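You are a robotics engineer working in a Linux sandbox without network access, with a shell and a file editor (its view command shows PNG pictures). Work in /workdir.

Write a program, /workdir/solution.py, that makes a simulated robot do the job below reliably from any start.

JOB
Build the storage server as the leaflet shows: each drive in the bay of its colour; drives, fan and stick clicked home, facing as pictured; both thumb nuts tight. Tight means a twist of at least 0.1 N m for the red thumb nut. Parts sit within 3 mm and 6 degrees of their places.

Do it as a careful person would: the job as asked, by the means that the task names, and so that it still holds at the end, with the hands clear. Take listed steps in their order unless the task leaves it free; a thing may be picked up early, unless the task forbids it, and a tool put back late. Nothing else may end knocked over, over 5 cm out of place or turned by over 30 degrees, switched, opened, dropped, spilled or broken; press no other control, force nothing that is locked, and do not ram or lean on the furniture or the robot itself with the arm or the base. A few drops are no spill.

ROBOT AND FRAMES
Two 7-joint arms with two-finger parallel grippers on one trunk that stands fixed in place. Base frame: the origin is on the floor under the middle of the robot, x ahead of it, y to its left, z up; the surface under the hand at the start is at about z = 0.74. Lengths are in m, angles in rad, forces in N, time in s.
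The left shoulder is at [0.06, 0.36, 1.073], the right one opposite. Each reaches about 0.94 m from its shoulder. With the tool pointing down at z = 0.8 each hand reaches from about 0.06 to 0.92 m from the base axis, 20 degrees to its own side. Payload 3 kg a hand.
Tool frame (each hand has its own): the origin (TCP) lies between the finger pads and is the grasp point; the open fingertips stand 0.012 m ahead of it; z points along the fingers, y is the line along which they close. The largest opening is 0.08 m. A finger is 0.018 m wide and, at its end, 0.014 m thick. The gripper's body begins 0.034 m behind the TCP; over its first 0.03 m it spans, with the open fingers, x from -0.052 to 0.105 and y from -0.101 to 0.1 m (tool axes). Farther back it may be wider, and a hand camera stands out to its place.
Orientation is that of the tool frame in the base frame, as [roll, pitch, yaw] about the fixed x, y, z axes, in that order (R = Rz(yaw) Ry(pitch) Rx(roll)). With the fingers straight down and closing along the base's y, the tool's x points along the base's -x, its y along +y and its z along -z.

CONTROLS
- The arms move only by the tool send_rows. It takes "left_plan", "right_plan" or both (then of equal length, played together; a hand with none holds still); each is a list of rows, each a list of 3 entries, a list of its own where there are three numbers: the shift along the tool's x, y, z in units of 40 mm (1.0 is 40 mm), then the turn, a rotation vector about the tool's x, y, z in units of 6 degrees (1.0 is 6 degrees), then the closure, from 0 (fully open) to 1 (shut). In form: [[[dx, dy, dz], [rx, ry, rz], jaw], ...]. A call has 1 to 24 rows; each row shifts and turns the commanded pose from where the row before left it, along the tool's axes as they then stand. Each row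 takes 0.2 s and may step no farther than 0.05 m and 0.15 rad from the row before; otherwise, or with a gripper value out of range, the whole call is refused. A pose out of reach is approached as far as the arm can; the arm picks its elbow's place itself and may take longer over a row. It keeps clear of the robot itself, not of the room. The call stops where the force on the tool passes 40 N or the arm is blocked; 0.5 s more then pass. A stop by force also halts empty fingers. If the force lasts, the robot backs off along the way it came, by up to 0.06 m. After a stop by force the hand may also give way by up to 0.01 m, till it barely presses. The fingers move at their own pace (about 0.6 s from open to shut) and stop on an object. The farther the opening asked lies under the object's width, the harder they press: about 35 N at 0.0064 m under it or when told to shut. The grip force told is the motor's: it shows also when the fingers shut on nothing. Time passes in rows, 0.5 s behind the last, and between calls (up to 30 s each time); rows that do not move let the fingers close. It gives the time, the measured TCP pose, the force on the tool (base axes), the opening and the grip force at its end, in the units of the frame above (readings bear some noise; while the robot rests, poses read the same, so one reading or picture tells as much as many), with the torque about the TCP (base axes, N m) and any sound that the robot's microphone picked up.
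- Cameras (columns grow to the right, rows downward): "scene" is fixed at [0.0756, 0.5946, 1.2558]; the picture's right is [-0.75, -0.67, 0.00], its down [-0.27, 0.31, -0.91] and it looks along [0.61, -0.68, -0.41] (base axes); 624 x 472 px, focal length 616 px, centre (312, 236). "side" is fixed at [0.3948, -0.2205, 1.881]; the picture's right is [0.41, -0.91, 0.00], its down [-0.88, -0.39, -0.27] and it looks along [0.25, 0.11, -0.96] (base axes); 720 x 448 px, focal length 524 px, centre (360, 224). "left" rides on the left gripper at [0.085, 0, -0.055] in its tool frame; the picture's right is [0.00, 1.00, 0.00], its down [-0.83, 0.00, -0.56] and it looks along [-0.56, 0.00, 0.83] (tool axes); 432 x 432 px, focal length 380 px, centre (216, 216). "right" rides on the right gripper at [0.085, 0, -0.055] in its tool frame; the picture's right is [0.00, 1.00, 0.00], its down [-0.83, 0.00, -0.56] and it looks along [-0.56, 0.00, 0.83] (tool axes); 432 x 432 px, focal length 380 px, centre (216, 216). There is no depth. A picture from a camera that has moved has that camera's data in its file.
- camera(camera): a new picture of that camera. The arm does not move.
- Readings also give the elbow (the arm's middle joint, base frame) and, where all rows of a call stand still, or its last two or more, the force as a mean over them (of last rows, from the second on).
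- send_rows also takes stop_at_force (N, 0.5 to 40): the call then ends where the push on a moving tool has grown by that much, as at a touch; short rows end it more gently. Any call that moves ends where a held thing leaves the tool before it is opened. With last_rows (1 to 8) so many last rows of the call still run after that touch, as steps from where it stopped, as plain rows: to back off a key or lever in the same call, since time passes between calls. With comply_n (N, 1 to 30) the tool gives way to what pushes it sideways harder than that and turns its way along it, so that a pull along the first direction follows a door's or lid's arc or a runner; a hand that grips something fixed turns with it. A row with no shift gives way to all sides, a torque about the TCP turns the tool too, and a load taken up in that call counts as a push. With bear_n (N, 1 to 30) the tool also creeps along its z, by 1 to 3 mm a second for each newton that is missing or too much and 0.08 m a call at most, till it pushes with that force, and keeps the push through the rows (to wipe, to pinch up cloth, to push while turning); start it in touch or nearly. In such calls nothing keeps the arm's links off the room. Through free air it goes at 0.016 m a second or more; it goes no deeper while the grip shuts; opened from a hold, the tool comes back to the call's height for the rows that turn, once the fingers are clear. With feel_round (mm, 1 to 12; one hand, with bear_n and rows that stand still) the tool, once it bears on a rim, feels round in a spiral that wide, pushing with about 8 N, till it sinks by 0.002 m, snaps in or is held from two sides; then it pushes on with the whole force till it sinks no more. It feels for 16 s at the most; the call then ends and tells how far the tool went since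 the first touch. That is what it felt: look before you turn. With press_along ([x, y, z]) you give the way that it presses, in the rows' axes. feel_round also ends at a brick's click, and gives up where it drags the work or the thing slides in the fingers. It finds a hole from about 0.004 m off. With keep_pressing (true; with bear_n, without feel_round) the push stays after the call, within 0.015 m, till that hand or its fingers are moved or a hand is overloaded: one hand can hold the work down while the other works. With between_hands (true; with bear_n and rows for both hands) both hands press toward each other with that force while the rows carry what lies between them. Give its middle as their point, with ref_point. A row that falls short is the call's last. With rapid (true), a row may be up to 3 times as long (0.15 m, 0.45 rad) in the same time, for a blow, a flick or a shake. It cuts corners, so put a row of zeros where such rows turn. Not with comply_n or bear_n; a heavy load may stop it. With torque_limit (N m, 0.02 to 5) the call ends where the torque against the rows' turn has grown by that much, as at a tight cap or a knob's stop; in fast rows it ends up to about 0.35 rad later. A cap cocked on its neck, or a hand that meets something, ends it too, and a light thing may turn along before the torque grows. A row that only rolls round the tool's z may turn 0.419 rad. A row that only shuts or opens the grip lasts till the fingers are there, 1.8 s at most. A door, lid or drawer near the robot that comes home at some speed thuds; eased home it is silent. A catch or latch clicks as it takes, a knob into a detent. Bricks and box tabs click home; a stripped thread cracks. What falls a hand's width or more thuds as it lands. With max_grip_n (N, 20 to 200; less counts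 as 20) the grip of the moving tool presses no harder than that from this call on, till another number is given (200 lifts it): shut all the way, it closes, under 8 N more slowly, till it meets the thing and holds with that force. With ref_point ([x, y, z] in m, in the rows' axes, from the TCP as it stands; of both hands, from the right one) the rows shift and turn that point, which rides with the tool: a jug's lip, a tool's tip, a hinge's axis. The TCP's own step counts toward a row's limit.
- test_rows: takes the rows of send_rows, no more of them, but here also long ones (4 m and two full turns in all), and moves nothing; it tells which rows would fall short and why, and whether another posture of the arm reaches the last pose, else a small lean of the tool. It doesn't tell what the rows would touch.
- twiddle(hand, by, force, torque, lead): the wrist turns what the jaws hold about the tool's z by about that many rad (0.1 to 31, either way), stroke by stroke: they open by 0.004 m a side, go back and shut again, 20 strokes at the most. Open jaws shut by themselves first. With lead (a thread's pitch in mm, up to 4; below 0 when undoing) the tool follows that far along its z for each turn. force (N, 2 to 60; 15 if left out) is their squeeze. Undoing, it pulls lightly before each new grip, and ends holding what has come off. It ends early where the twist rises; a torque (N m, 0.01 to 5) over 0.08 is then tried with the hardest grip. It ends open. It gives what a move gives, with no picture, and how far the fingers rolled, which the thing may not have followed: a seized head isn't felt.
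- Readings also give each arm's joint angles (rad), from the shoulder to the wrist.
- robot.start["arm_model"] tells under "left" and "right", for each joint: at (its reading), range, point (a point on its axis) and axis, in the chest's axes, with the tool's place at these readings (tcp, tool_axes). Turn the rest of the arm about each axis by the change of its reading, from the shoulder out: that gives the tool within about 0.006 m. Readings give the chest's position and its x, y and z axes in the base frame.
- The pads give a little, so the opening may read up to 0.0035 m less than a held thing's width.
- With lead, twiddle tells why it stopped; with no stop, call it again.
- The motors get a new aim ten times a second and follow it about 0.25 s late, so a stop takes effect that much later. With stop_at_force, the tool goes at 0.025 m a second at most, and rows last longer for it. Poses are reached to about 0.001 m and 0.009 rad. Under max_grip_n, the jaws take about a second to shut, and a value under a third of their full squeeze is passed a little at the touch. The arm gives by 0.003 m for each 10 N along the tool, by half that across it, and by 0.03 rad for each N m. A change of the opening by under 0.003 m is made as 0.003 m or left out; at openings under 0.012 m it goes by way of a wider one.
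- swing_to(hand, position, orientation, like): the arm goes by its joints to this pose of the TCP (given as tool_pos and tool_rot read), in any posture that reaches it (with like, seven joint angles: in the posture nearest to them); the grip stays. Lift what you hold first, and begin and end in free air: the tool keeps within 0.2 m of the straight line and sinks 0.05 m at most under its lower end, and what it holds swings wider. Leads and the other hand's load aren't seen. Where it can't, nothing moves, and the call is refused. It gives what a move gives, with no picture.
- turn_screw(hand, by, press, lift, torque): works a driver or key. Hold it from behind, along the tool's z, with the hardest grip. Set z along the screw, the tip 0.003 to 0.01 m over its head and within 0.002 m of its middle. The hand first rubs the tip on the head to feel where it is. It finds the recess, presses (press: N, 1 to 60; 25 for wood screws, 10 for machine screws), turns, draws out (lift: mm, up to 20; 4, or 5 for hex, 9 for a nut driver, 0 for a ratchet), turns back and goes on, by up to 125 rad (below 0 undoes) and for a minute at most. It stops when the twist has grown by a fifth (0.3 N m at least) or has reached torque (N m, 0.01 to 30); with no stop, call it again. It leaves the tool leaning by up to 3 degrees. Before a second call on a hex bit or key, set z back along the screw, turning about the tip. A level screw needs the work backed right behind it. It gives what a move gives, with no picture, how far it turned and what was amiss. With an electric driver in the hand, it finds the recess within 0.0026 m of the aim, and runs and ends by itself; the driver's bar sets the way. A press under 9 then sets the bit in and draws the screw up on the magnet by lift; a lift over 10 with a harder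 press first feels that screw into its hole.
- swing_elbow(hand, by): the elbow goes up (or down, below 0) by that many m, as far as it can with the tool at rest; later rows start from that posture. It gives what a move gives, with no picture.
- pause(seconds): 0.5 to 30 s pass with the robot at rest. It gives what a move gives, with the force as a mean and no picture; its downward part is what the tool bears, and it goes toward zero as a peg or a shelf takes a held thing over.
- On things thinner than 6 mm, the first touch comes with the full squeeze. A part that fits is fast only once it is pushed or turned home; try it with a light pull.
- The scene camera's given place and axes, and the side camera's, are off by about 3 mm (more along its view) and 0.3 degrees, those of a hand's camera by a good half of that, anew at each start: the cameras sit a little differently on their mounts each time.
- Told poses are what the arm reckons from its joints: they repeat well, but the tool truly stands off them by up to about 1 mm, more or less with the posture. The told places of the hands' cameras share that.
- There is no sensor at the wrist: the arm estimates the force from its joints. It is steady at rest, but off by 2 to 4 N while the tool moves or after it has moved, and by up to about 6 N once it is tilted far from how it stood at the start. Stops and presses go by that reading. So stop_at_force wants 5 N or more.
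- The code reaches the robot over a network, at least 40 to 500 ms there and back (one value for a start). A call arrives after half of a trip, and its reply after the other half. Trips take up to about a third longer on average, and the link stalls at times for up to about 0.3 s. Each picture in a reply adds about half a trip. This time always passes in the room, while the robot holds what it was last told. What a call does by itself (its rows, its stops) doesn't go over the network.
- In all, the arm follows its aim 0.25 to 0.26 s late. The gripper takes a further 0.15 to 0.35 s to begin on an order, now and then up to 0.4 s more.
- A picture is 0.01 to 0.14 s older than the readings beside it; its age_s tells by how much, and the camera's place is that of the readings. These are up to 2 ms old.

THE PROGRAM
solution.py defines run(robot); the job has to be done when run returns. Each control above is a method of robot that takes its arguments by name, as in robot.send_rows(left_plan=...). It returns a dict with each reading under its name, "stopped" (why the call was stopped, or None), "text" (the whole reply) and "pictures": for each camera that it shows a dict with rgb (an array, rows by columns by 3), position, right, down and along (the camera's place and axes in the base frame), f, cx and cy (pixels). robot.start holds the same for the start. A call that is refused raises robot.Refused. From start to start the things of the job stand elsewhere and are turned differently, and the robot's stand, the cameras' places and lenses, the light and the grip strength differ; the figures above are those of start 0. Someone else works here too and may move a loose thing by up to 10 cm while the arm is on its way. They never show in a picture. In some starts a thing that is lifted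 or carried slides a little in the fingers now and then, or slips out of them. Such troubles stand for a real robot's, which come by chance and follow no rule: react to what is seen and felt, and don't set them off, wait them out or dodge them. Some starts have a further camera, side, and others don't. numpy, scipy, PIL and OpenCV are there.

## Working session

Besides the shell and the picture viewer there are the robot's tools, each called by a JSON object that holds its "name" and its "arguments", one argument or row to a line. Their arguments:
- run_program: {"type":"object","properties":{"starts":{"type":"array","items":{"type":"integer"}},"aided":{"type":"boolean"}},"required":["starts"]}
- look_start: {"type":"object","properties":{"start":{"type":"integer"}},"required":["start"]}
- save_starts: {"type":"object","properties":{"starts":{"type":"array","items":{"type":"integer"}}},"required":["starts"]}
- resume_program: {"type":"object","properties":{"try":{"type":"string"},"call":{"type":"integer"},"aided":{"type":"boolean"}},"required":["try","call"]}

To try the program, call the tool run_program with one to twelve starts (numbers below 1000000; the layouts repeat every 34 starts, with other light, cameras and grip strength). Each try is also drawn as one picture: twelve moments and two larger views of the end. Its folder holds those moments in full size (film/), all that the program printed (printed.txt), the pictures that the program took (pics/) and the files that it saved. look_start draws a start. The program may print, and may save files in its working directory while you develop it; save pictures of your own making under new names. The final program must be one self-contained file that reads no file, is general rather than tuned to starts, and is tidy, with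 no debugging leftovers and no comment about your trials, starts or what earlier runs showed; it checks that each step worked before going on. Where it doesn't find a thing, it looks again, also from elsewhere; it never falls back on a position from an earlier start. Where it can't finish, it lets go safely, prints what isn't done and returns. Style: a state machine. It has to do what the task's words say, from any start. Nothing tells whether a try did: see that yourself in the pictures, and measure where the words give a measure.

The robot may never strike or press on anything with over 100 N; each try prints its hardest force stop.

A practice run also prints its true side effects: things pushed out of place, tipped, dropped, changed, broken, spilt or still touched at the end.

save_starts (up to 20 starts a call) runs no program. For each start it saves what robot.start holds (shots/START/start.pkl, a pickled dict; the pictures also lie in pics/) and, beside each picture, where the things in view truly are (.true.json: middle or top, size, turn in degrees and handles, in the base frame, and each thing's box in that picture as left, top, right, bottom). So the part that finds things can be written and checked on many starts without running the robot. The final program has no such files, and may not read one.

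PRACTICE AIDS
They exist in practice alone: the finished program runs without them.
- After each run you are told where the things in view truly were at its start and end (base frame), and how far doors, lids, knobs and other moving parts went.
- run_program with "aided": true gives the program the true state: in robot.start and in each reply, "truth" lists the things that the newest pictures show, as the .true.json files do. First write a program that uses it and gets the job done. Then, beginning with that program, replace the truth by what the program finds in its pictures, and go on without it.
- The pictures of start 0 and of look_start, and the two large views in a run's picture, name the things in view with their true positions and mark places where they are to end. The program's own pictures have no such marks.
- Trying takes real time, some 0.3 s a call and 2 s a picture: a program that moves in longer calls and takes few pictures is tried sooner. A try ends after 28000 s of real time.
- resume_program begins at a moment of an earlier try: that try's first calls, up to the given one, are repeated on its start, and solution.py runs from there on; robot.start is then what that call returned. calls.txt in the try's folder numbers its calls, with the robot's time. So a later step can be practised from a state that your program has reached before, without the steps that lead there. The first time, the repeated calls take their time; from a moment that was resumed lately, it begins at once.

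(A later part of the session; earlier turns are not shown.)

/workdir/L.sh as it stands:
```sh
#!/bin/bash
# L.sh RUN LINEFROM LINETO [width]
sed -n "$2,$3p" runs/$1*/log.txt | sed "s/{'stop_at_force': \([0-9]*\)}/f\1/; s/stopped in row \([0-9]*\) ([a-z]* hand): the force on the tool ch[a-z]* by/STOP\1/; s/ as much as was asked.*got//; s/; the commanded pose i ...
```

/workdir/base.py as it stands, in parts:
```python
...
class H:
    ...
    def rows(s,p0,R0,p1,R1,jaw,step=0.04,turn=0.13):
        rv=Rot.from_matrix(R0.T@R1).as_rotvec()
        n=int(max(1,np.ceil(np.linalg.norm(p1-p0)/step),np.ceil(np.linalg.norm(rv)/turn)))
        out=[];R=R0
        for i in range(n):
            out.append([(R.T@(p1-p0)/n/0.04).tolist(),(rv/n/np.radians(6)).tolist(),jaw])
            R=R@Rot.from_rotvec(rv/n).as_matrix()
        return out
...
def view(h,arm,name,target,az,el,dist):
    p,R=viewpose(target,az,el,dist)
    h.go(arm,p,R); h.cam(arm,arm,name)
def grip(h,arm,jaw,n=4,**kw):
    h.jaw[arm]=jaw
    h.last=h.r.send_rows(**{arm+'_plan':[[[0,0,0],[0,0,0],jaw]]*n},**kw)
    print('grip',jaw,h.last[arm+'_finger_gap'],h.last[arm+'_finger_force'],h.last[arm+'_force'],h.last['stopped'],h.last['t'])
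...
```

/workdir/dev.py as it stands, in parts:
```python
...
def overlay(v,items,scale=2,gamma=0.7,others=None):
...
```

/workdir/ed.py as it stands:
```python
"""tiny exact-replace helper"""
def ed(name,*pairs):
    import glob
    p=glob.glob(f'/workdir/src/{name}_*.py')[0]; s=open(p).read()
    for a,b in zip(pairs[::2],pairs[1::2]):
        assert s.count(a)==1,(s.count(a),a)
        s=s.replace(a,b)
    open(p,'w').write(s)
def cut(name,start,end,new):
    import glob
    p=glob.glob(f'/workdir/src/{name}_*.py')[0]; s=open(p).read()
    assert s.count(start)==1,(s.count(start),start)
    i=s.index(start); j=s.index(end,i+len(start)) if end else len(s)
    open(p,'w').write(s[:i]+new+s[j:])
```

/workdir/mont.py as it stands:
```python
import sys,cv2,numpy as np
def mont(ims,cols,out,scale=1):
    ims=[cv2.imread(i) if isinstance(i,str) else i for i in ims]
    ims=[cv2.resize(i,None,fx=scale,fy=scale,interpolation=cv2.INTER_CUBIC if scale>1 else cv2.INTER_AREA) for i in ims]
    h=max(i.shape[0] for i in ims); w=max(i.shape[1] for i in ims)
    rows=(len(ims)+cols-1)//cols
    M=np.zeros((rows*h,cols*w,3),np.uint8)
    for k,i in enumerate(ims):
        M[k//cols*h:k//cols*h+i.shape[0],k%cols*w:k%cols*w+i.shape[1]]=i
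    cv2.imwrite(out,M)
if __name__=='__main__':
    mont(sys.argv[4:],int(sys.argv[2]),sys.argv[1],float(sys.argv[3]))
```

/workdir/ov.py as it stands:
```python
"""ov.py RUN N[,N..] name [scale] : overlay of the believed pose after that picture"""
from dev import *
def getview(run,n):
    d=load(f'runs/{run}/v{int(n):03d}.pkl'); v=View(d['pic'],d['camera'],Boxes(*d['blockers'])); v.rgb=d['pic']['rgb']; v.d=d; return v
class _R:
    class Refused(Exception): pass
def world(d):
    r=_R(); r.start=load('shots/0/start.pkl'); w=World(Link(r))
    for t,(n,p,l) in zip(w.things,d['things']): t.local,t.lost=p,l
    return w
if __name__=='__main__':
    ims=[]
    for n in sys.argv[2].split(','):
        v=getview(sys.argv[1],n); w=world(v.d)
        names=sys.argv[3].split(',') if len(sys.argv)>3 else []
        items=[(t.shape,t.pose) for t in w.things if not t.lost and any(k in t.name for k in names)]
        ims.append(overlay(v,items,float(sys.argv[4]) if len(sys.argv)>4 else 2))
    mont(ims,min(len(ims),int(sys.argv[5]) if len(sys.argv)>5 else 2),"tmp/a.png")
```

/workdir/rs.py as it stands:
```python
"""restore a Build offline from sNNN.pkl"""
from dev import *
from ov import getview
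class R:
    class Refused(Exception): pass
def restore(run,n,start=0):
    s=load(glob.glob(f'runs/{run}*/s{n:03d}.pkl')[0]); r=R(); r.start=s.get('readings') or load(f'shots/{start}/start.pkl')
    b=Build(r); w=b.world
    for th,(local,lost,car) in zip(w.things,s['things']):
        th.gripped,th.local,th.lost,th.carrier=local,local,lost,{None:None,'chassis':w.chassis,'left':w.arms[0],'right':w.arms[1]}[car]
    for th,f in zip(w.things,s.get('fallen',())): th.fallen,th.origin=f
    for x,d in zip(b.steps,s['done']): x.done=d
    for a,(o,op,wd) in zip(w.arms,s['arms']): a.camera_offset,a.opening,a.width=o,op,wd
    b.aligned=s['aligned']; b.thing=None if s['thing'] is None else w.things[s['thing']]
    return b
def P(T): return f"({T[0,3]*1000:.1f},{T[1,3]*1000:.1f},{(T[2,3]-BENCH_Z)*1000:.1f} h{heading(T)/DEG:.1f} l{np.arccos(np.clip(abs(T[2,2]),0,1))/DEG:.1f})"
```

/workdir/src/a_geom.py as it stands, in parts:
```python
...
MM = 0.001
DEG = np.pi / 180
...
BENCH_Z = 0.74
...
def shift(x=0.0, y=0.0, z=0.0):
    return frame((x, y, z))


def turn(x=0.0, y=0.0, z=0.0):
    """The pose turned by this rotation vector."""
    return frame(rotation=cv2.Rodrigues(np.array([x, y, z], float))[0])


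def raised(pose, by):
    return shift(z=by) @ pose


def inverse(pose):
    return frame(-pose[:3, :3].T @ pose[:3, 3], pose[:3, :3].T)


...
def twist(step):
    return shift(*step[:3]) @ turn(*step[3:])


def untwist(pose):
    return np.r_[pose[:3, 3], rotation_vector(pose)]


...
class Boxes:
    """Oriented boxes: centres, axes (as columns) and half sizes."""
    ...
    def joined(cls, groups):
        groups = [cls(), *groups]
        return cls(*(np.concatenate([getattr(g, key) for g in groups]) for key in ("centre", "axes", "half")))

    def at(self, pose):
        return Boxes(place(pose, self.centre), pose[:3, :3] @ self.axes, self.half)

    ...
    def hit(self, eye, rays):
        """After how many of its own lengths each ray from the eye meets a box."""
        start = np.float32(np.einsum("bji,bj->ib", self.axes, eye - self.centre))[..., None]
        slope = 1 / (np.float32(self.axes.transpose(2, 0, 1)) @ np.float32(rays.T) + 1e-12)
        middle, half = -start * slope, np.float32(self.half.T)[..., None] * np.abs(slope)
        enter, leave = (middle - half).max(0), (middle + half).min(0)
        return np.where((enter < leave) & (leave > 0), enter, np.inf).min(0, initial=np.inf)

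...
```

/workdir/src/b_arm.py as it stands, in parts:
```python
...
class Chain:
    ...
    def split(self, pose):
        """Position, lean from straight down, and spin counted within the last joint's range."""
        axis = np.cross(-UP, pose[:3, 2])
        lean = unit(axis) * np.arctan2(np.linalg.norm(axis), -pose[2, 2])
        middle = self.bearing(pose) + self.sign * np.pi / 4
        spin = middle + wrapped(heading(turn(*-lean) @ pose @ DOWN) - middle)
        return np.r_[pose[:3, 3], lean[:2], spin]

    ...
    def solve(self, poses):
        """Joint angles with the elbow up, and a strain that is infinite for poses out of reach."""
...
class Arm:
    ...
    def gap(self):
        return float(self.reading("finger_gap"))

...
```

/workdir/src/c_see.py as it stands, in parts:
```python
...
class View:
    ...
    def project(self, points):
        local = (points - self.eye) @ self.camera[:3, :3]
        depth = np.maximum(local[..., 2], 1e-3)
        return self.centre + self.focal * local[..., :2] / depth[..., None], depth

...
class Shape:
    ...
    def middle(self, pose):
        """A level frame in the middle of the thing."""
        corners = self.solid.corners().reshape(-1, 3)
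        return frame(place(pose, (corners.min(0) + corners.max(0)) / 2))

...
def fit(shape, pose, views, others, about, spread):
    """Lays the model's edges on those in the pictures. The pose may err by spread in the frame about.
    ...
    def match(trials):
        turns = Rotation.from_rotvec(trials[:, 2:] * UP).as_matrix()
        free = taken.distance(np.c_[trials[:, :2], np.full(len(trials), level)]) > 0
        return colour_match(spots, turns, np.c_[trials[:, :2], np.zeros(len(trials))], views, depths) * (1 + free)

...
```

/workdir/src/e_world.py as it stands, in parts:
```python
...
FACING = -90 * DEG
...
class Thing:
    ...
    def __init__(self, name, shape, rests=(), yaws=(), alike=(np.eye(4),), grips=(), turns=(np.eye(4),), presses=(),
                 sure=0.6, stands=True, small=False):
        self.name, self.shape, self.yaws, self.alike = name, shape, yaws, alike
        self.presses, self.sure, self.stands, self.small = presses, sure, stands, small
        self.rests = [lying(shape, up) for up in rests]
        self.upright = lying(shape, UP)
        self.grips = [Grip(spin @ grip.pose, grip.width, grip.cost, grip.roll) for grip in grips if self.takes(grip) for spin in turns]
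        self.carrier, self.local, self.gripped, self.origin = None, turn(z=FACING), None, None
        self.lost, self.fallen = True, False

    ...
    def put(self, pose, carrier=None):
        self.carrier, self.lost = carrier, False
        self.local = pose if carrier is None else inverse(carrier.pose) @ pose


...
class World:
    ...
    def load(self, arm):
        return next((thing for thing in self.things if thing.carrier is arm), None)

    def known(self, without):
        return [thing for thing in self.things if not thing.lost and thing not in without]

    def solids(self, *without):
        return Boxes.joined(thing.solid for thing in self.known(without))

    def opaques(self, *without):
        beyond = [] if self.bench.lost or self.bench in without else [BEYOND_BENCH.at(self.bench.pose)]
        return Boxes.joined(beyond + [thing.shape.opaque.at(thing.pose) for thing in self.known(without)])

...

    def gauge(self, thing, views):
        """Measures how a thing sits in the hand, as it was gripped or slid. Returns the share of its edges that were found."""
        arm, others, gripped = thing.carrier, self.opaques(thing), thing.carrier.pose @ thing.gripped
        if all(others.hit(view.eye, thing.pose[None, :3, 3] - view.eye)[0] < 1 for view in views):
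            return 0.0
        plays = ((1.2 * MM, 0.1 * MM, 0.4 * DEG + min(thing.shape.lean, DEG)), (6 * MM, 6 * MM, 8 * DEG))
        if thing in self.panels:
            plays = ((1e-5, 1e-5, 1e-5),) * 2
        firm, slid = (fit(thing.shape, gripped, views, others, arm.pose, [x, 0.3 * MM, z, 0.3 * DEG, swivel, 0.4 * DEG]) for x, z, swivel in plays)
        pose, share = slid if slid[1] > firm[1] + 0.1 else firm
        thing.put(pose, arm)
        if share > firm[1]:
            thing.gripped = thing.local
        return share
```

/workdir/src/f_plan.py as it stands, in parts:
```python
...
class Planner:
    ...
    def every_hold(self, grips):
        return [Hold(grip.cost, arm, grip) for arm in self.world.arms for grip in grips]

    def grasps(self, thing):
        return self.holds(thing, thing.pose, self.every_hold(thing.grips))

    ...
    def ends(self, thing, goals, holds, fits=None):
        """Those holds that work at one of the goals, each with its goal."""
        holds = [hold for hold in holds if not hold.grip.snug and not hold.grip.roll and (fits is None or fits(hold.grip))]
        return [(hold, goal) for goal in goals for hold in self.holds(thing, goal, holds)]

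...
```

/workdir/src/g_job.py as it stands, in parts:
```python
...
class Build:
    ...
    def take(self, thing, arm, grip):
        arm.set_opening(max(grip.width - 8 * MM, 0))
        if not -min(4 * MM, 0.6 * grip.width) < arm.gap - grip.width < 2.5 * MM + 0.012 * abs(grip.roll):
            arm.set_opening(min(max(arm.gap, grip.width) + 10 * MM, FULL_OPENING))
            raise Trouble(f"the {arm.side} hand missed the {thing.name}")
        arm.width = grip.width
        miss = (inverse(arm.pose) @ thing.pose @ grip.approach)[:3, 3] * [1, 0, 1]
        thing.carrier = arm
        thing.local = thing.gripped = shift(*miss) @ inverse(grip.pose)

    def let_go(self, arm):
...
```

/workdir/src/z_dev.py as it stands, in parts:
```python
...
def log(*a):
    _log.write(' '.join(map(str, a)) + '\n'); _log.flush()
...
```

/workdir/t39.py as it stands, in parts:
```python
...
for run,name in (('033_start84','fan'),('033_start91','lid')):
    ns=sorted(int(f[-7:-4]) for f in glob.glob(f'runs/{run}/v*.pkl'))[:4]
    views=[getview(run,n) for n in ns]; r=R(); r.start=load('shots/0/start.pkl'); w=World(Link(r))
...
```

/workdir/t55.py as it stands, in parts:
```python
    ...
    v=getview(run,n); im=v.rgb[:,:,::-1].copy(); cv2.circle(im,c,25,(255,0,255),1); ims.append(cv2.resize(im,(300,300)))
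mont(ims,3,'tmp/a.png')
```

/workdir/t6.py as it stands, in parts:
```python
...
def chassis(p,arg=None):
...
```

```bash
cd /workdir && for s in 1025 1023 1026; do n=$(grep -n "TROUBLE" runs/037_start$s/log.txt | head -1 | cut -d: -f1); ./L.sh 037_start$s $((n-7)) $((n+62)) 150 | grep -v "refine\|^CHOOSE\|^RECOVER" | awk 'NR<=8 || !/^ #[0-9]* t[0-9]* [lr] [0-9]* p/' | head -$([ $s = 1026 ] && echo 20 || echo 14); echo; done; python - <<'E'
from mont import mont
import cv2,glob
ims=[]
for s in (1025,1023,1026):
    im=cv2.imread(f'/workdir/runs/037_start{s}/film.png'); print(im.shape); h,w=im.shape[:2]
    ims.append(im)
E
ls runs/037_start1025 | grep -v pkl
```

```text
 locate green drive True [0.79] (659.1,64.2,4.2 h-89.9 l0.3) d[-0.5 0.1 0. ][-0.1 0.2 0.1]
 #68 t244 r 6 f10 p[659.4 64. 90. ] F[1.2 0.7 3.1] gap73.8/0 
 #69 t245 r 2 p[659.6 63.9 89.9] F[2. 1.3 2.3] gap69.9/29 
 #70 t248 r 8 f25 p[659.1 63.8 101.6] F[0.5 1.1 -0.8] gap69.9/29 
CARRY green drive
 #71 t251 r 13 p[659.4 64.1 209. ] F[0.5 0.8 -0.4] gap61.9/0 stopped in row 11 (right hand): the held thing left the tool
TROUBLE the green drive slipped out
 #72 t252 r 2 p[659.4 64.1 209. ] F[2.5 1.2 1.5] gap73.8/0 
SURVEY 
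 locate green drive False [0.16, 0.33, 0.27, 0.29, 0.44, 0.47, 0.32, 0.0, 0.0, 0.0, 0.27] (659.1,64.5,123.3 h-89.9 l0.2) d[0. 0. 0.][0. 0. 0.]
 #92 t318 r swing_to {'position': [0.4487, -0.4996, 1.1203], 'orientation': [3.137, -0.007, 3.138], 'like': [-0.3459716243556429, -0.442152567917967, 
 locate green drive False [0.16, 0.3, 0.25, 0.26, 0.22, 0.47, 0.28, 0.0, 0.0, 0.0, 0.26] (659.1,64.5,123.3 h-89.9 l0.2) d[0. 0. 0.][0. 0. 0.]
TROUBLE not found: green drive
SURVEY 

 locate blue drive True [0.78] (611.2,208.1,4.1 h-89.8 l0.4) d[0.1 0.5 0. ][0.1 0.3 0.1]
 #92 t321 l 6 f10 p[609.5 207.2 90. ] F[1. -0.6 0.9] gap80.0/0 
 #93 t322 l 2 p[609.5 207.3 90. ] F[1.7 -0.3 0.7] gap70.0/33 
 #94 t324 l 8 f25 p[609.6 207.4 102.2] F[0.5 -0.6 -1.8] gap70.0/33 
CARRY blue drive
 #95 t328 l 13 p[609.6 206.7 260.4] F[1.2 -0.1 -2.2] gap70.0/33 
 #96 t331 l 13 p[616.5 -107. 259.8] F[1.3 -0.5 0.3] gap62.0/0 heard: thud | stopped in row 13 (left hand): the held thing left the tool
TROUBLE the left hand did not arrive: stopped in row 13 (left hand): the held thing left the tool
SURVEY 
 locate blue drive False [0.19, 0.27, 0.12, 0.16, 0.14, 0.27, 0.46, 0.35, 0.39, 0.41, 0.31] (616.2,-106.4,173.9 h-90.6 l0.4) d[0. 0. 0.][0. 0. 0.]
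 #113 t382 r swing_to {'position': [0.4503, -0.5013, 1.12], 'orientation': [-3.138, 0.004, 3.141], 'like': [-0.3469131220122073, -0.44268761913702503,
 locate blue drive False [0.18, 0.23, 0.03, 0.06, 0.12, 0.28, 0.37, 0.32, 0.37, 0.29, 0.34] (616.2,-106.4,173.9 h-90.6 l0.4) d[0. 0. 0.][0. 0. 0.]
TROUBLE not found: blue drive
SURVEY 

 locate thumb nut True [0.78, 0.78, 0.64, 0.48, 0.51, 0.47, 0.48, 0.6, 0.64, 0.52, 0.5, 0.41, 0.48, 0.53, 0.7] (813.4,197.2,0.1 h-89.9 l0.0) d[-1. -0.
 #281 t783 l 6 f10 p[814.9 196.9 14. ] F[-1.2 -1.1 0. ] gap37.9/0 
 #282 t784 l 2 p[815. 197. 14.] F[-1.2 -1.1 0.1] gap17.1/26 
 #283 t786 l 8 f25 p[814.9 197.2 26. ] F[-1.3 -1.7 -1.1] gap17.1/26 
CARRY thumb nut
 #284 t791 l 24 p[715.2 35.5 127.9] F[-1. 0.2 0.2] gap10.0/0 stopped in row 20 (left hand): the held thing left the tool
TROUBLE the thumb nut slipped out
 #285 t792 l 2 p[715.1 35.4 128.1] F[-1.4 -0.2 0. ] gap22.1/0 
SURVEY 
 #294 t816 l swing_to {'position': [0.4513, 0.5006, 1.1196], 'orientation': [-3.14, -0.005, 3.141], 'like': [-0.3448369025349057, -0.43369751214485697
 locate thumb nut True [0.02, 0.76, 0.66, 0.65, 0.63, 0.58, 0.52, 0.58, 0.58, 0.66, 0.65, 0.66, 0.63, 0.65, 0.61, 0.0, 0.0, 0.0, 0.0, 0.0, 0.0, 0.0, 0
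 plan thumb nut relay left cost6.24 tool(823.6,20.0,15.7 h-28.9 l15.0) goal(813.8,277.7,0.0 h-60.0 l0.0) 
PICK thumb nut
 locate thumb nut True [0.77, 0.78, 0.53, 0.52, 0.51, 0.54, 0.52, 0.47, 0.52, 0.52, 0.49, 0.54, 0.6, 0.49, 0.64, 0.0, 0.0, 0.0, 0.0, 0.0, 0.0, 0.0, 0.
 #305 t870 l 14 f10 p[825. 22. 55.7] F[-1.4 -0.9 -0.7] gap37.4/0 
 locate thumb nut True [0.75, 0.76, 0.54, 0.49, 0.49, 0.48, 0.46, 0.54, 0.54, 0.55, 0.47, 0.47, 0.48, 0.51, 0.71, 0.0, 0.0, 0.0, 0.0, 0.0, 0.0, 0.0, 0
 #307 t876 l 6 f10 p[828.9 21.4 22.4] F[-0.2 -1.8 -0.3] gap37.4/0 the left forearm leant on something, up to 26 N | stopped in row 6 (left hand): the 
TROUBLE the left hand met something on its way down
TROUBLE no way to take the thumb nut
TROUBLE no way to take the thumb nut

(1000, 1280, 3)
(1000, 1280, 3)
(1000, 1280, 3)
calls.txt
film
film.png
log.txt
pics
printed.txt
solution.py
```

```bash
cd /workdir && cat > crp.py <<'E'
"""crp.py RUN:x,y,z ... : for each, the two latest pictures that show the point best"""
from rs import *
ims=[]
for a in sys.argv[1:]:
    run,p=a.split(':')[:2]; lo=int(a.split(':')[2]); c=np.array(list(map(float,p.split(','))))/1000+[0,0,BENCH_Z]; got=[]
    for f in sorted(glob.glob(f'runs/{run}/v*.pkl')):
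        n=int(f[-7:-4])
        if n<lo: continue
        d=load(f); l=(c-d['camera'][:3,3])@d['camera'][:3,:3]
        if l[2]>0 and np.abs(l[:2]/l[2]).max()<0.42 and all(np.linalg.norm(d['camera'][:3,3]-e)>0.12 for e in got):
            got.append(d['camera'][:3,3]); v=getview(run,n); px,dep=v.project(c); r=int(0.12*v.focal/dep)
            im=cv2.copyMakeBorder(v.rgb[:,:,::-1].copy(),400,400,400,400,0); x,y=px.astype(int)+400
            im=cv2.resize(im[y-r:y+r,x-r:x+r],(330,330),interpolation=cv2.INTER_CUBIC); cv2.putText(im,f"{run[9:]} {n}",(2,14),0,0.5,(0,255,255)); ims.append(im)
            if len(got)==2: break
mont(ims,min(len(ims),6),'tmp/a.png')
E
python crp.py 037_start1025:718,90,50:72 037_start1023:617,-14,60:97 037_start1026:760,20,30:286; grep -h "locate green" runs/037_start1025/log.txt | tail -2 | cut -c1-170; python - <<'E'
import pickle,glob
for s,k in ((1025,'green'),(1023,'blue')):
    for f in sorted(glob.glob(f'/workdir/runs/037_start{s}/v*.pkl'))[::-1]:
        t=[t for t in pickle.load(open(f,'rb'))['truth'] if k in t['name']]
        if t: print(t); break
E
```

```text
      locate green drive False [0.16, 0.3, 0.25, 0.26, 0.22, 0.47, 0.28, 0.0, 0.0, 0.0, 0.26] (659.1,64.5,123.3 h-89.9 l0.2) d[0. 0. 0.][0. 0. 0.] 17.6s
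      locate green drive True [0.18, 0.25, 0.36, 0.34, 0.27, 0.55, 0.29, 0.0, 0.0, 0.0, 0.29] (671.1,85.5,52.3 h-80.1 l82.5) d[-20.8  12.3 -71. ][-94.9 -22.1  -8.8] 8.1s
[{'name': 'green taped drive', 'centre': [0.718, 0.09, 0.794], 'size': [0.015, 0.07, 0.1], 'yaw': -80.0, 'tilt': 99, 'foot_top_z': [0.751, 0.836]}]
[{'name': 'blue taped drive', 'centre': [0.617, -0.014, 0.808], 'size': [0.015, 0.07, 0.1], 'yaw': 90.0, 'tilt': 116, 'foot_top_z': [0.779, 0.838]}]
```

View /workdir/tmp/a.png

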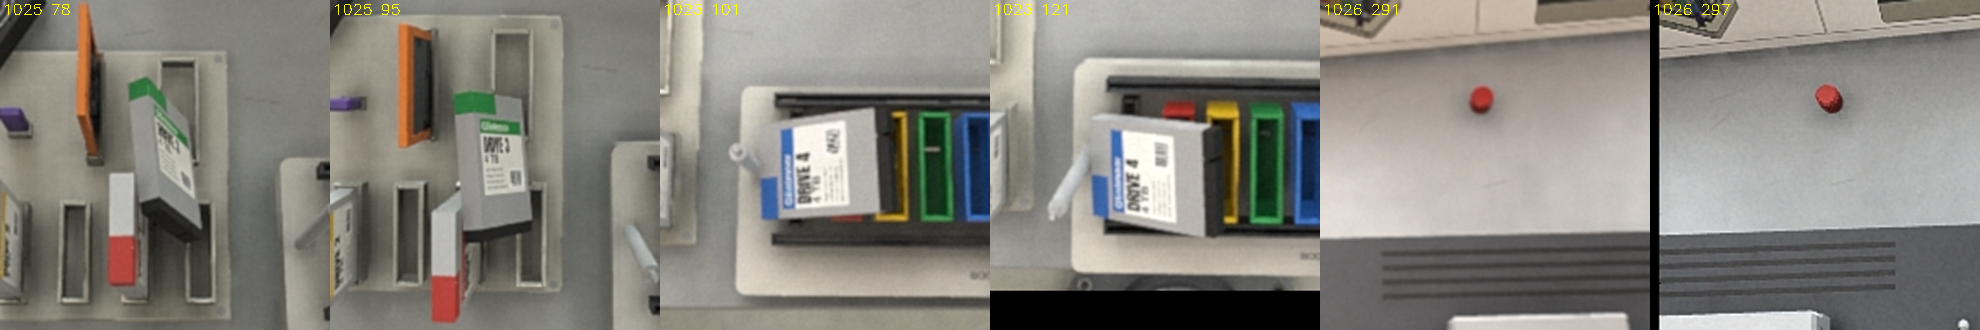

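```bash
cd /workdir && cat > slips.py <<'E'
import glob,re,sys,collections
carries=collections.Counter(); starts=0
for f in sorted(glob.glob(f'runs/{sys.argv[1]}_*/log.txt')):
    thing=None; t0=None; L=open(f).read().split('\n'); starts+=1; last=-99
    for i,l in enumerate(L):
        m=re.match(r'(PICK|HAND_OVER|CARRY|INSERT|SET_DOWN) (.*)',l)
        if m: thing,state=m.group(2),m.group(1)
        m=re.match(r'   #(\d+) t(\d+) (\w) (\S+) (.*?)p\[(.*?)\].*gap([\d.]+)/(\d+)',l)
        if not m: continue
        if "'stop_at_force': 25" in l and state=='PICK': t0=int(m.group(2))-2.5; carries[thing.split()[-1]]+=1
        if ('left the tool' in l or (i+1<len(L) and 'TROUBLE' in L[i+1] and 'slipped' in L[i+1])) and i>last+3:
            last=i; print(f[5:8],f.split('start')[1][:-8],thing,state,'#'+m.group(1),'dt',t0 and int(m.group(2))-t0,'p',' '.join(str(round(float(x))) for x in m.group(6).split()),'built' if any('done=12' in x for x in L) else '')
print(starts,dict(carries))
E
python slips.py '03[3-7]'; python slips.py '02[5-9]' | tail -22;  python slips.py '03[0-2]' | tail
```

```text
033 83 thumb nut PICK #58 dt 78.5 p 552 269 130 
033 89 thumb nut PICK #93 dt None p 814 -259 191 
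033 90 thumb nut PICK #332 dt 901.5 p 627 -353 228 
033 91 thumb nut PICK #34 dt None p 750 -361 188 
5 {}
030 40 dust filter PICK #169 dt 127.5 p 749 295 189 
030 40 boot stick PICK #331 dt 891.5 p 709 354 208 
030 46 blue drive PICK #55 dt None p 610 258 184 
030 58 dust filter PICK #139 dt 132.5 p 701 246 126 built
6 {'fan': 10}Traceback (most recent call last):
  File "/workdir/slips.py", line 10, in <module>
    if "'stop_at_force': 25" in l and state=='PICK': t0=int(m.group(2))-2.5; carries[thing.split()[-1]]+=1
                                                                                     ^^^^^^^^^^^
AttributeError: 'NoneType' object has no attribute 'split'
```

```bash
cd /workdir && sed -i "s/thing=None; t0=None;/thing=state='-'; t0=None;/; s/(PICK|HAND_OVER|CARRY|INSERT|SET_DOWN) (.\*)/([A-Z_]{4,}) (.*)/; s/if m: thing,state=/if m and m.group(1)!='TROUBLE': thing,state=/" slips.py && python slips.py '03[0-7]'
```

```text
030 40 dust filter PICK #169 dt 127.5 p 749 295 189 
030 40 boot stick PICK #331 dt 891.5 p 709 354 208 
030 46 blue drive PICK #55 dt None p 610 258 184 
030 58 dust filter PICK #139 dt 132.5 p 701 246 126 built
033 83 thumb nut PLACE #58 dt 78.5 p 552 269 130 
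033 89 thumb nut PLACE #93 dt None p 814 -259 191 
033 90 thumb nut PLACE #332 dt 901.5 p 627 -353 228 
033 91 thumb nut PLACE #34 dt None p 750 -361 188 
035 129 red drive CARRY #162 dt 5.5 p 610 161 260 
035 93 lid CARRY #320 dt 5.5 p 858 -404 147 
037 1023 blue drive CARRY #96 dt 9.5 p 616 -107 260 
037 1025 green drive CARRY #71 dt 5.5 p 659 64 209 
037 1026 thumb nut CARRY #284 dt 7.5 p 715 36 128 
037 1047 dust filter CARRY #215 dt 5.5 p 701 196 202 built
52 {'fan': 126, 'nut': 85, 'drive': 83, 'filter': 18, 'panel': 33, 'lid': 17, 'stick': 11}
```

```bash
cd /workdir && cat > t57.py <<'E'
import glob,re,collections,numpy as np
R=collections.defaultdict(list)
for f in sorted(glob.glob('runs/03[57]_*/log.txt')):
    k=0
    for l in open(f):
        m=re.match(r'([A-Z_]{4,}) ',l)
        if m: st=m.group(1);k=0
        m=re.match(r'   #(\d+)',l)
        if m: n=m.group(1)
        m=re.match(r'\s+gauge (.*?) ([\d.]+) .*d\[(.*?)\]\[(.*?)\]',l)
        if m:
            k+=1; d=np.array(m.group(3).split(),float); a=np.array(m.group(4).split(),float)
            R[m.group(1).split()[-1],st[:4],k].append((np.linalg.norm(d),np.linalg.norm(a),float(m.group(2)),f.split('start')[1][:-8]+'#'+n))
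for k in sorted(R):
    v=sorted(R[k],reverse=True); print(k,len(v),'med %.1f'%np.median([x[0] for x in v]),'share %.2f'%np.median([x[2] for x in v]),' '.join(f"{x[3]}:{x[0]:.1f}/{x[1]:.1f}/{x[2]}" for x in v[:4] if x[0]>1.5))
E
python t57.py
```

```text
('drive', 'CARR', 1) 81 med 0.7 share 0.72 84#100:21.3/0.7/0.73 93#197:5.1/0.6/0.8 1035#97:2.0/1.3/0.78 129#130:1.6/1.0/0.69
('drive', 'CARR', 2) 80 med 0.3 share 0.73 
('fan', 'CARR', 1) 33 med 0.2 share 0.80 83#222:6.3/4.1/0.8 90#226:2.7/1.5/0.87 1041#195:1.6/1.1/0.84
('fan', 'CARR', 2) 33 med 0.2 share 0.78 1028#165:5.4/3.2/0.66 84#145:2.5/1.7/0.73
('fan', 'HAND', 1) 36 med 0.6 share 0.72 108#143:4.7/0.1/0.73 1026#143:2.3/0.6/0.72 1048#27:2.0/0.5/0.68 1028#142:1.8/0.5/0.56
('fan', 'HAND', 2) 36 med 0.5 share 0.73 1021#178:2.4/0.9/0.82 1024#178:2.0/0.9/0.83 1022#209:1.7/0.7/0.86
('filter', 'CARR', 1) 18 med 1.4 share 0.87 91#228:14.3/0.1/0.81 1047#241:10.5/4.5/0.88 1035#208:2.3/0.8/0.91 93#256:1.9/0.6/0.85
('filter', 'CARR', 2) 17 med 0.2 share 0.87 93#258:6.4/3.0/0.82 1022#242:4.0/1.5/0.89 108#197:2.0/0.9/0.77
('lid', 'CARR', 1) 16 med 2.0 share 0.63 1047#309:2.9/0.5/0.64 1035#276:2.9/0.2/0.63 83#315:2.9/0.4/0.6 1024#289:2.7/0.2/0.62
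('lid', 'CARR', 2) 16 med 0.0 share 0.62 
('nut', 'CARR', 1) 72 med 0.4 share 0.58 110#25:16.9/12.9/0.39 90#91:16.0/13.7/0.45 91#59:11.2/4.8/0.56 1022#67:8.8/5.2/0.5
('nut', 'CARR', 2) 8 med 0.1 share 0.52 
('panel', 'CARR', 1) 34 med 0.4 share 0.80 
('panel', 'CARR', 2) 34 med 0.3 share 0.85 
('stick', 'CARR', 1) 11 med 0.0 share 0.00 83#375:2.6/0.6/0.61
('stick', 'CARR', 2) 2 med 0.5 share 0.29 
```

```bash
cd /workdir && cat > t58.py <<'E'
"""each in-hand gauge against the truth"""
from rs import *
import re,collections
w=None; R=collections.defaultdict(list)
from ov import world
for f in sorted(glob.glob(f'runs/{sys.argv[1]}_*/log.txt')):
    for l in open(f):
        m=re.match(r'   #(\d+)',l)
        if m: n=int(m.group(1))
        m=re.match(r'\s+gauge (.*?) ([\d.]+) .*?\((.*?) h.*d\[(.*?)\]\[(.*?)\]',l)
        if m:
            name=m.group(1); d=load(f[:-7]+f'v{n:03d}.pkl'); w=w or world(d); tool=d['tool'][:3,3]
            pose=min((p for nm,p,_ in d['things'] if nm==name),key=lambda p:np.linalg.norm(p[:3,3]-tool)); th=next(t for t in w.things if t.name==name)
            after=pose@twist(np.r_[np.array(m.group(4).split(),float)*MM,np.array(m.group(5).split(),float)*DEG])
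            key=name.split(); tr=[t for t in d['truth'] if key[-1] in t['name'] and (key[-1]!='drive' or key[0] in t['name'])]
            if not tr: continue
            c=min((np.array(t['centre']) for t in tr),key=lambda c:np.linalg.norm(c-tool))
            e=[np.linalg.norm(th.shape.middle(p)[:3,3]-c)*1000 for p in (pose,after)]
            R[key[-1]].append((max(e),e,float(m.group(2)),f.split('start')[1][:-8]+f'#{n}'))
for k,v in R.items():
    v.sort(reverse=True); print(k,len(v),'median before/after',np.median([x[1] for x in v],0),' '.join(f"{x[3]}:{x[1][0]:.0f}>{x[1][1]:.0f}/{x[2]}" for x in v[:14] if x[0]>3.2))
E
python t58.py '03[57]'
```

```text
nut 78 median before/after [1.16 1.1 ] 110#28:20>20/0.48 110#30:19>19/0.47 110#25:1>19/0.39 90#96:18>18/0.45 90#91:1>18/0.45 90#94:18>18/0.41 91#62:14>14/0.46 91#59:2>13/0.56 91#64:13>13/0.54 1022#67:2>11/0.5 93#65:3>11/0.54 84#270:1>4/0.64
drive 155 median before/after [1.02 0.92] 84#100:22>1/0.73 93#197:6>1/0.8
fan 138 median before/after [1.07 0.97] 108#143:6>1/0.73 83#222:6>2/0.8 1028#165:1>3/0.66
filter 35 median before/after [1.74 1.54] 91#228:11>5/0.81 1047#241:9>1/0.88 91#231:5>5/0.86 91#233:5>5/0.84 93#258:4>3/0.82 1035#208:4>3/0.91 1022#242:1>4/0.89
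panel 68 median before/after [1.93 1.9 ] 90#279:6>6/0.79 93#280:4>4/0.76 1022#266:4>4/0.83 1026#223:4>4/0.84 93#301:3>4/0.77 93#303:4>3/0.8 1022#264:3>3/0.81 110#260:3>3/0.75 1047#265:3>3/0.78 1026#221:3>3/0.77 93#282:3>3/0.82 1047#267:3>3/0.88
lid 32 median before/after [1.84 2.25] 83#317:4>4/0.63 90#335:3>3/0.58
stick 13 median before/after [1.06 1.21] 
```

```bash
cd /workdir && cat > hv.py <<'E'
"""hv.py name RUN#N ... : held thing with the pose before the gauge"""
from rs import *
from ov import world
ims=[];w=None
for a in sys.argv[2:]:
    s,n=a.split('#'); run=[r for r in glob.glob(f'runs/0*_start{s}') if glob.glob(f'{r}/v{int(n):03d}.pkl') and r[5:8]>='035' and r[5:8]!='036'][0][5:]
    v=getview(run,n); w=w or world(v.d); pose=min((p for nm,p,_ in v.d['things'] if sys.argv[1] in nm),key=lambda p:np.linalg.norm(p[:3,3]-v.d['tool'][:3,3])); th=next(t for t in w.things if sys.argv[1] in t.name)
    im=overlay(v,[(th.shape,pose)],2,0.9); im=im[500:,250:614] if th.small else cv2.resize(im,(364,364)); ims.append(im)
    print(a,untwist(inverse(v.d['tool'])@pose)*[1000,1000,1000,57,57,57])
mont(ims,min(5,len(ims)),'tmp/a.png')
E
python hv.py nut 110#25 90#91 91#59 1022#67 93#65
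```

```text
110#25 [   3.1     0.     15.62   82.9  -143.59  -10.91]
90#91 [   4.24   -0.     16.14  101.49 -132.26  -13.36]
91#59 [  6.39   0.    15.96 129.39 -99.28 -26.32]
1022#67 [  6.4   -0.    14.87 154.69 -64.07 -31.47]
93#65 [  6.03  -0.    14.37 143.02 -82.57 -29.1 ]
```

View /workdir/tmp/a.png

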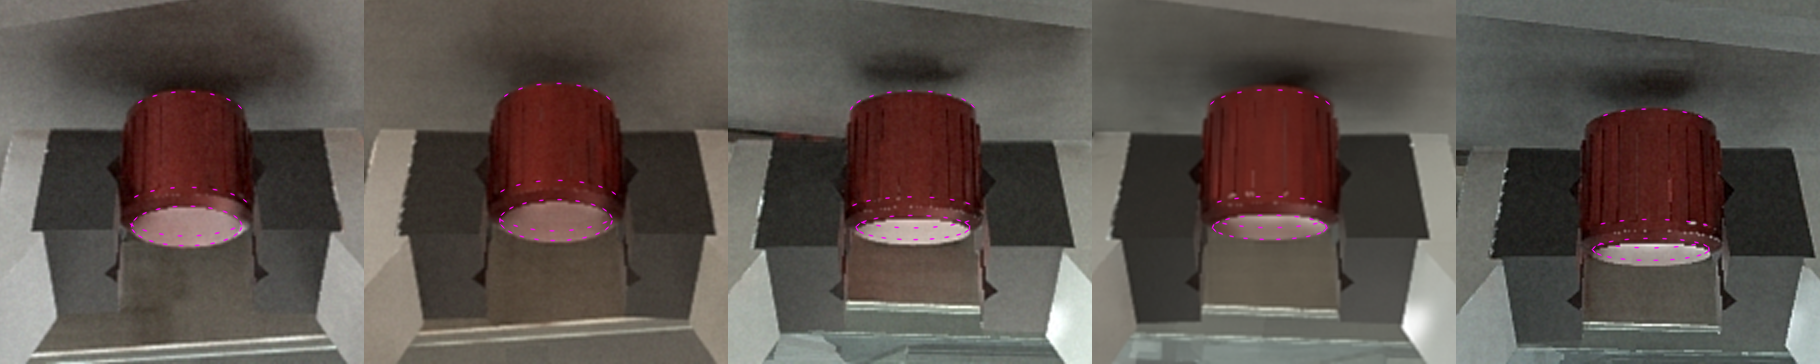

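```bash
cd /workdir && python - <<'E'
from ed import *
cut('e','''    def gauge(self, thing, views):''',None,'''    def gauge(self, thing, views):
        """Measures how a thing sits in the hand, as it was gripped or slid. Returns the share of its edges that were found."""
        arm, others = thing.carrier, self.opaques(thing)
        if all(others.hit(view.eye, thing.pose[None, :3, 3] - view.eye)[0] < 1 for view in views):
            return 0.0
        plays = [thing.play * np.array([1.2 * MM, 0.1 * MM, 0.4 * DEG + min(thing.shape.lean, DEG)]), (6 * MM, 6 * MM, 8 * DEG)]
        if thing in self.panels:
            plays = [(1e-5, 1e-5, 1e-5)] * 2
        firm, slid = (fit(thing.shape, thing.pose, views, others, arm.pose, [x, 0.3 * MM, z, 0.3 * DEG, swivel, 0.4 * DEG]) for x, z, swivel in plays)
        pose, share = slid if slid[1] > max(firm[1] + 0.1, thing.sure) else firm
        thing.put(pose, arm)
        thing.play = 0.25
        return share
''')
ed('e','self.carrier, self.local, self.gripped, self.origin = None, turn(z=FACING), None, None','self.carrier, self.local, self.origin, self.play = None, turn(z=FACING), None, 1.0')
ed('g','''        thing.carrier = arm
        thing.local = thing.gripped = shift(*miss) @ inverse(grip.pose)
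''','''        thing.carrier, thing.local, thing.play = arm, shift(*miss) @ inverse(grip.pose), 1.0
''')
E
cat > t59.py <<'E'
from rs import *
def why(b,thing,grips=None):
    w=b.world; ob=w.solids(thing); rows=[]
    for arm in w.arms:
        for g in grips or thing.grips:
            tool=thing.pose@g.approach
            if tool[2,2]<-0.6 and np.isfinite(arm.chain.solve([tool])[1][0]):
                hand=Boxes.joined(arm.hand(g.release).at(raised(tool,z)) for z in (0,0.02,0.045,0.07,0.1,0.13))
                gaps=sorted((round(hand.gap(t.solid)*1000,1),t.name) for t in w.known([thing]))
                rows.append((gaps[0],arm.side[0],(g.pose[:3,3]*1000).round().tolist(),round(np.arccos(-tool[2,2])/DEG)))
    for r in sorted(rows,reverse=True)[:4]: print(r)
if __name__=='__main__':
  for run,k,si in (('037_start1028','fan',4),('037_start1021','panel',6)):
    n=int(sorted(glob.glob(f'runs/{run}/s*.pkl'))[-1][-7:-4]); b=restore(run,n); t=b.thing; print(t.name,P(t.pose),len(b.planner.grasps(t)),t.carrier); why(b,t)
    seat=b.world.chassis.pose@b.steps[si].seat; print([ (h.arm.side,round(h.cost,1)) for h,_ in b.planner.ends(t,[raised(seat,b.steps[si].short)],b.planner.every_hold(t.grips))][:5])
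E
python t59.py
```

```text
fan (617.2,-65.2,36.3 h-91.3 l10.3) 0 None
((np.float64(-0.8), 'blue drive'), 'r', [0.0, -26.0, 86.0], 25)
((np.float64(-0.8), 'blue drive'), 'r', [0.0, -26.0, 86.0], 25)
((np.float64(-0.8), 'blue drive'), 'l', [0.0, -26.0, 86.0], 25)
((np.float64(-0.8), 'blue drive'), 'l', [0.0, -26.0, 86.0], 25)
[('right', np.float64(1.0)), ('right', np.float64(1.0)), ('right', np.float64(1.0)), ('left', np.float64(1.0)), ('right', np.float64(1.0))]
side panel (719.3,-125.2,18.4 h-86.8 l21.4) 0 None
((np.float64(-2.7), 'green drive'), 'r', [72.0, 0.0, 96.0], 51)
((np.float64(-2.7), 'green drive'), 'l', [72.0, 0.0, 96.0], 51)
((np.float64(-3.0), 'green drive'), 'r', [72.0, 0.0, 96.0], 36)
((np.float64(-3.0), 'green drive'), 'l', [72.0, 0.0, 96.0], 36)
[('right', np.float64(0.4)), ('right', np.float64(0.8)), ('right', np.float64(0.8)), ('right', np.float64(1.0)), ('right', np.float64(1.2))]
```

```bash
cd /workdir && n=$(grep -n "TROUBLE" runs/037_start1021/log.txt | head -1 | cut -d: -f1); ./L.sh 037_start1021 $n $((n+24)) 170; python hv.py panel 1021#264 1021#266 2>&1 | tail -1; ls runs/037_start1021/v2[6-7]*
```

```text
TROUBLE the side panel is not home
RECOVER side panel
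CHOOSE 
 plan side panel seat right cost0.79 tool(723.2,-202.1,124.0 h-86.9 l14.8) goal(719.2,-129.9,28.2 h-87.0 l0.2) 
PICK side panel
 #259 t744 r 4 p[723.4 -201.6 188.6] F[-0.2 1.7 0.2] gap22.9/0 
 refine panel rack 0.71 (657.0,-421.7,0.3 h-90.9 l0.1) d[2.1 -2.7 0.2][0. -0.1 -0.8]
 locate side panel True (719.8,-97.8,30.6 h-86.7 l1.6) d[-32. 2.3 2.3][1.1 -1.4 0.3]
CHOOSE 
 plan side panel seat right cost0.26 tool(713.8,-24.0,125.0 h-86.7 l1.6) goal(719.2,-129.9,28.2 h-87.0 l0.2) 
PICK side panel
 #261 t747 r 6 p[713.9 -23.5 188. ] F[2.5 1.4 1.2] gap22.9/0 
 refine panel rack 0.0 (657.0,-421.7,0.3 h-90.9 l0.1) d[0. 0. 0.][0. 0. 0.]
 locate side panel True (715.7,-97.8,40.9 h-86.7 l1.6) d[-0.1 -3.9 10.4][0. 0.1 -0.1]
 #263 t749 r 4 f10 p[710.7 -24.5 175.5] F[-0.5 0.5 0. ] gap22.9/0 
 refine panel rack 0.0 (657.0,-421.7,0.3 h-90.9 l0.1) d[0. 0. 0.][0. 0. 0.]
 locate side panel True (715.8,-96.9,43.3 h-86.7 l1.1) d[-0.8 0.2 2.4][-0. 0.9 -0. ]
 #265 t750 r 4 p[710.9 -24.3 187.3] F[-0.1 1.6 -0.1] gap22.9/0 
CHOOSE 
 plan side panel seat right cost0.64 tool(710.0,-24.6,138.9 h-86.7 l1.1) goal(719.2,-129.9,28.2 h-87.0 l0.2) 
PICK side panel
 #266 t752 r 2 p[709.5 -25.3 187.4] F[1.6 1.6 -0.1] gap22.9/0 
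IndexError: list index out of range
runs/037_start1021/v260.pkl
runs/037_start1021/v262.pkl
runs/037_start1021/v264.pkl
runs/037_start1021/v267.pkl
runs/037_start1021/v269.pkl
runs/037_start1021/v271.pkl
```

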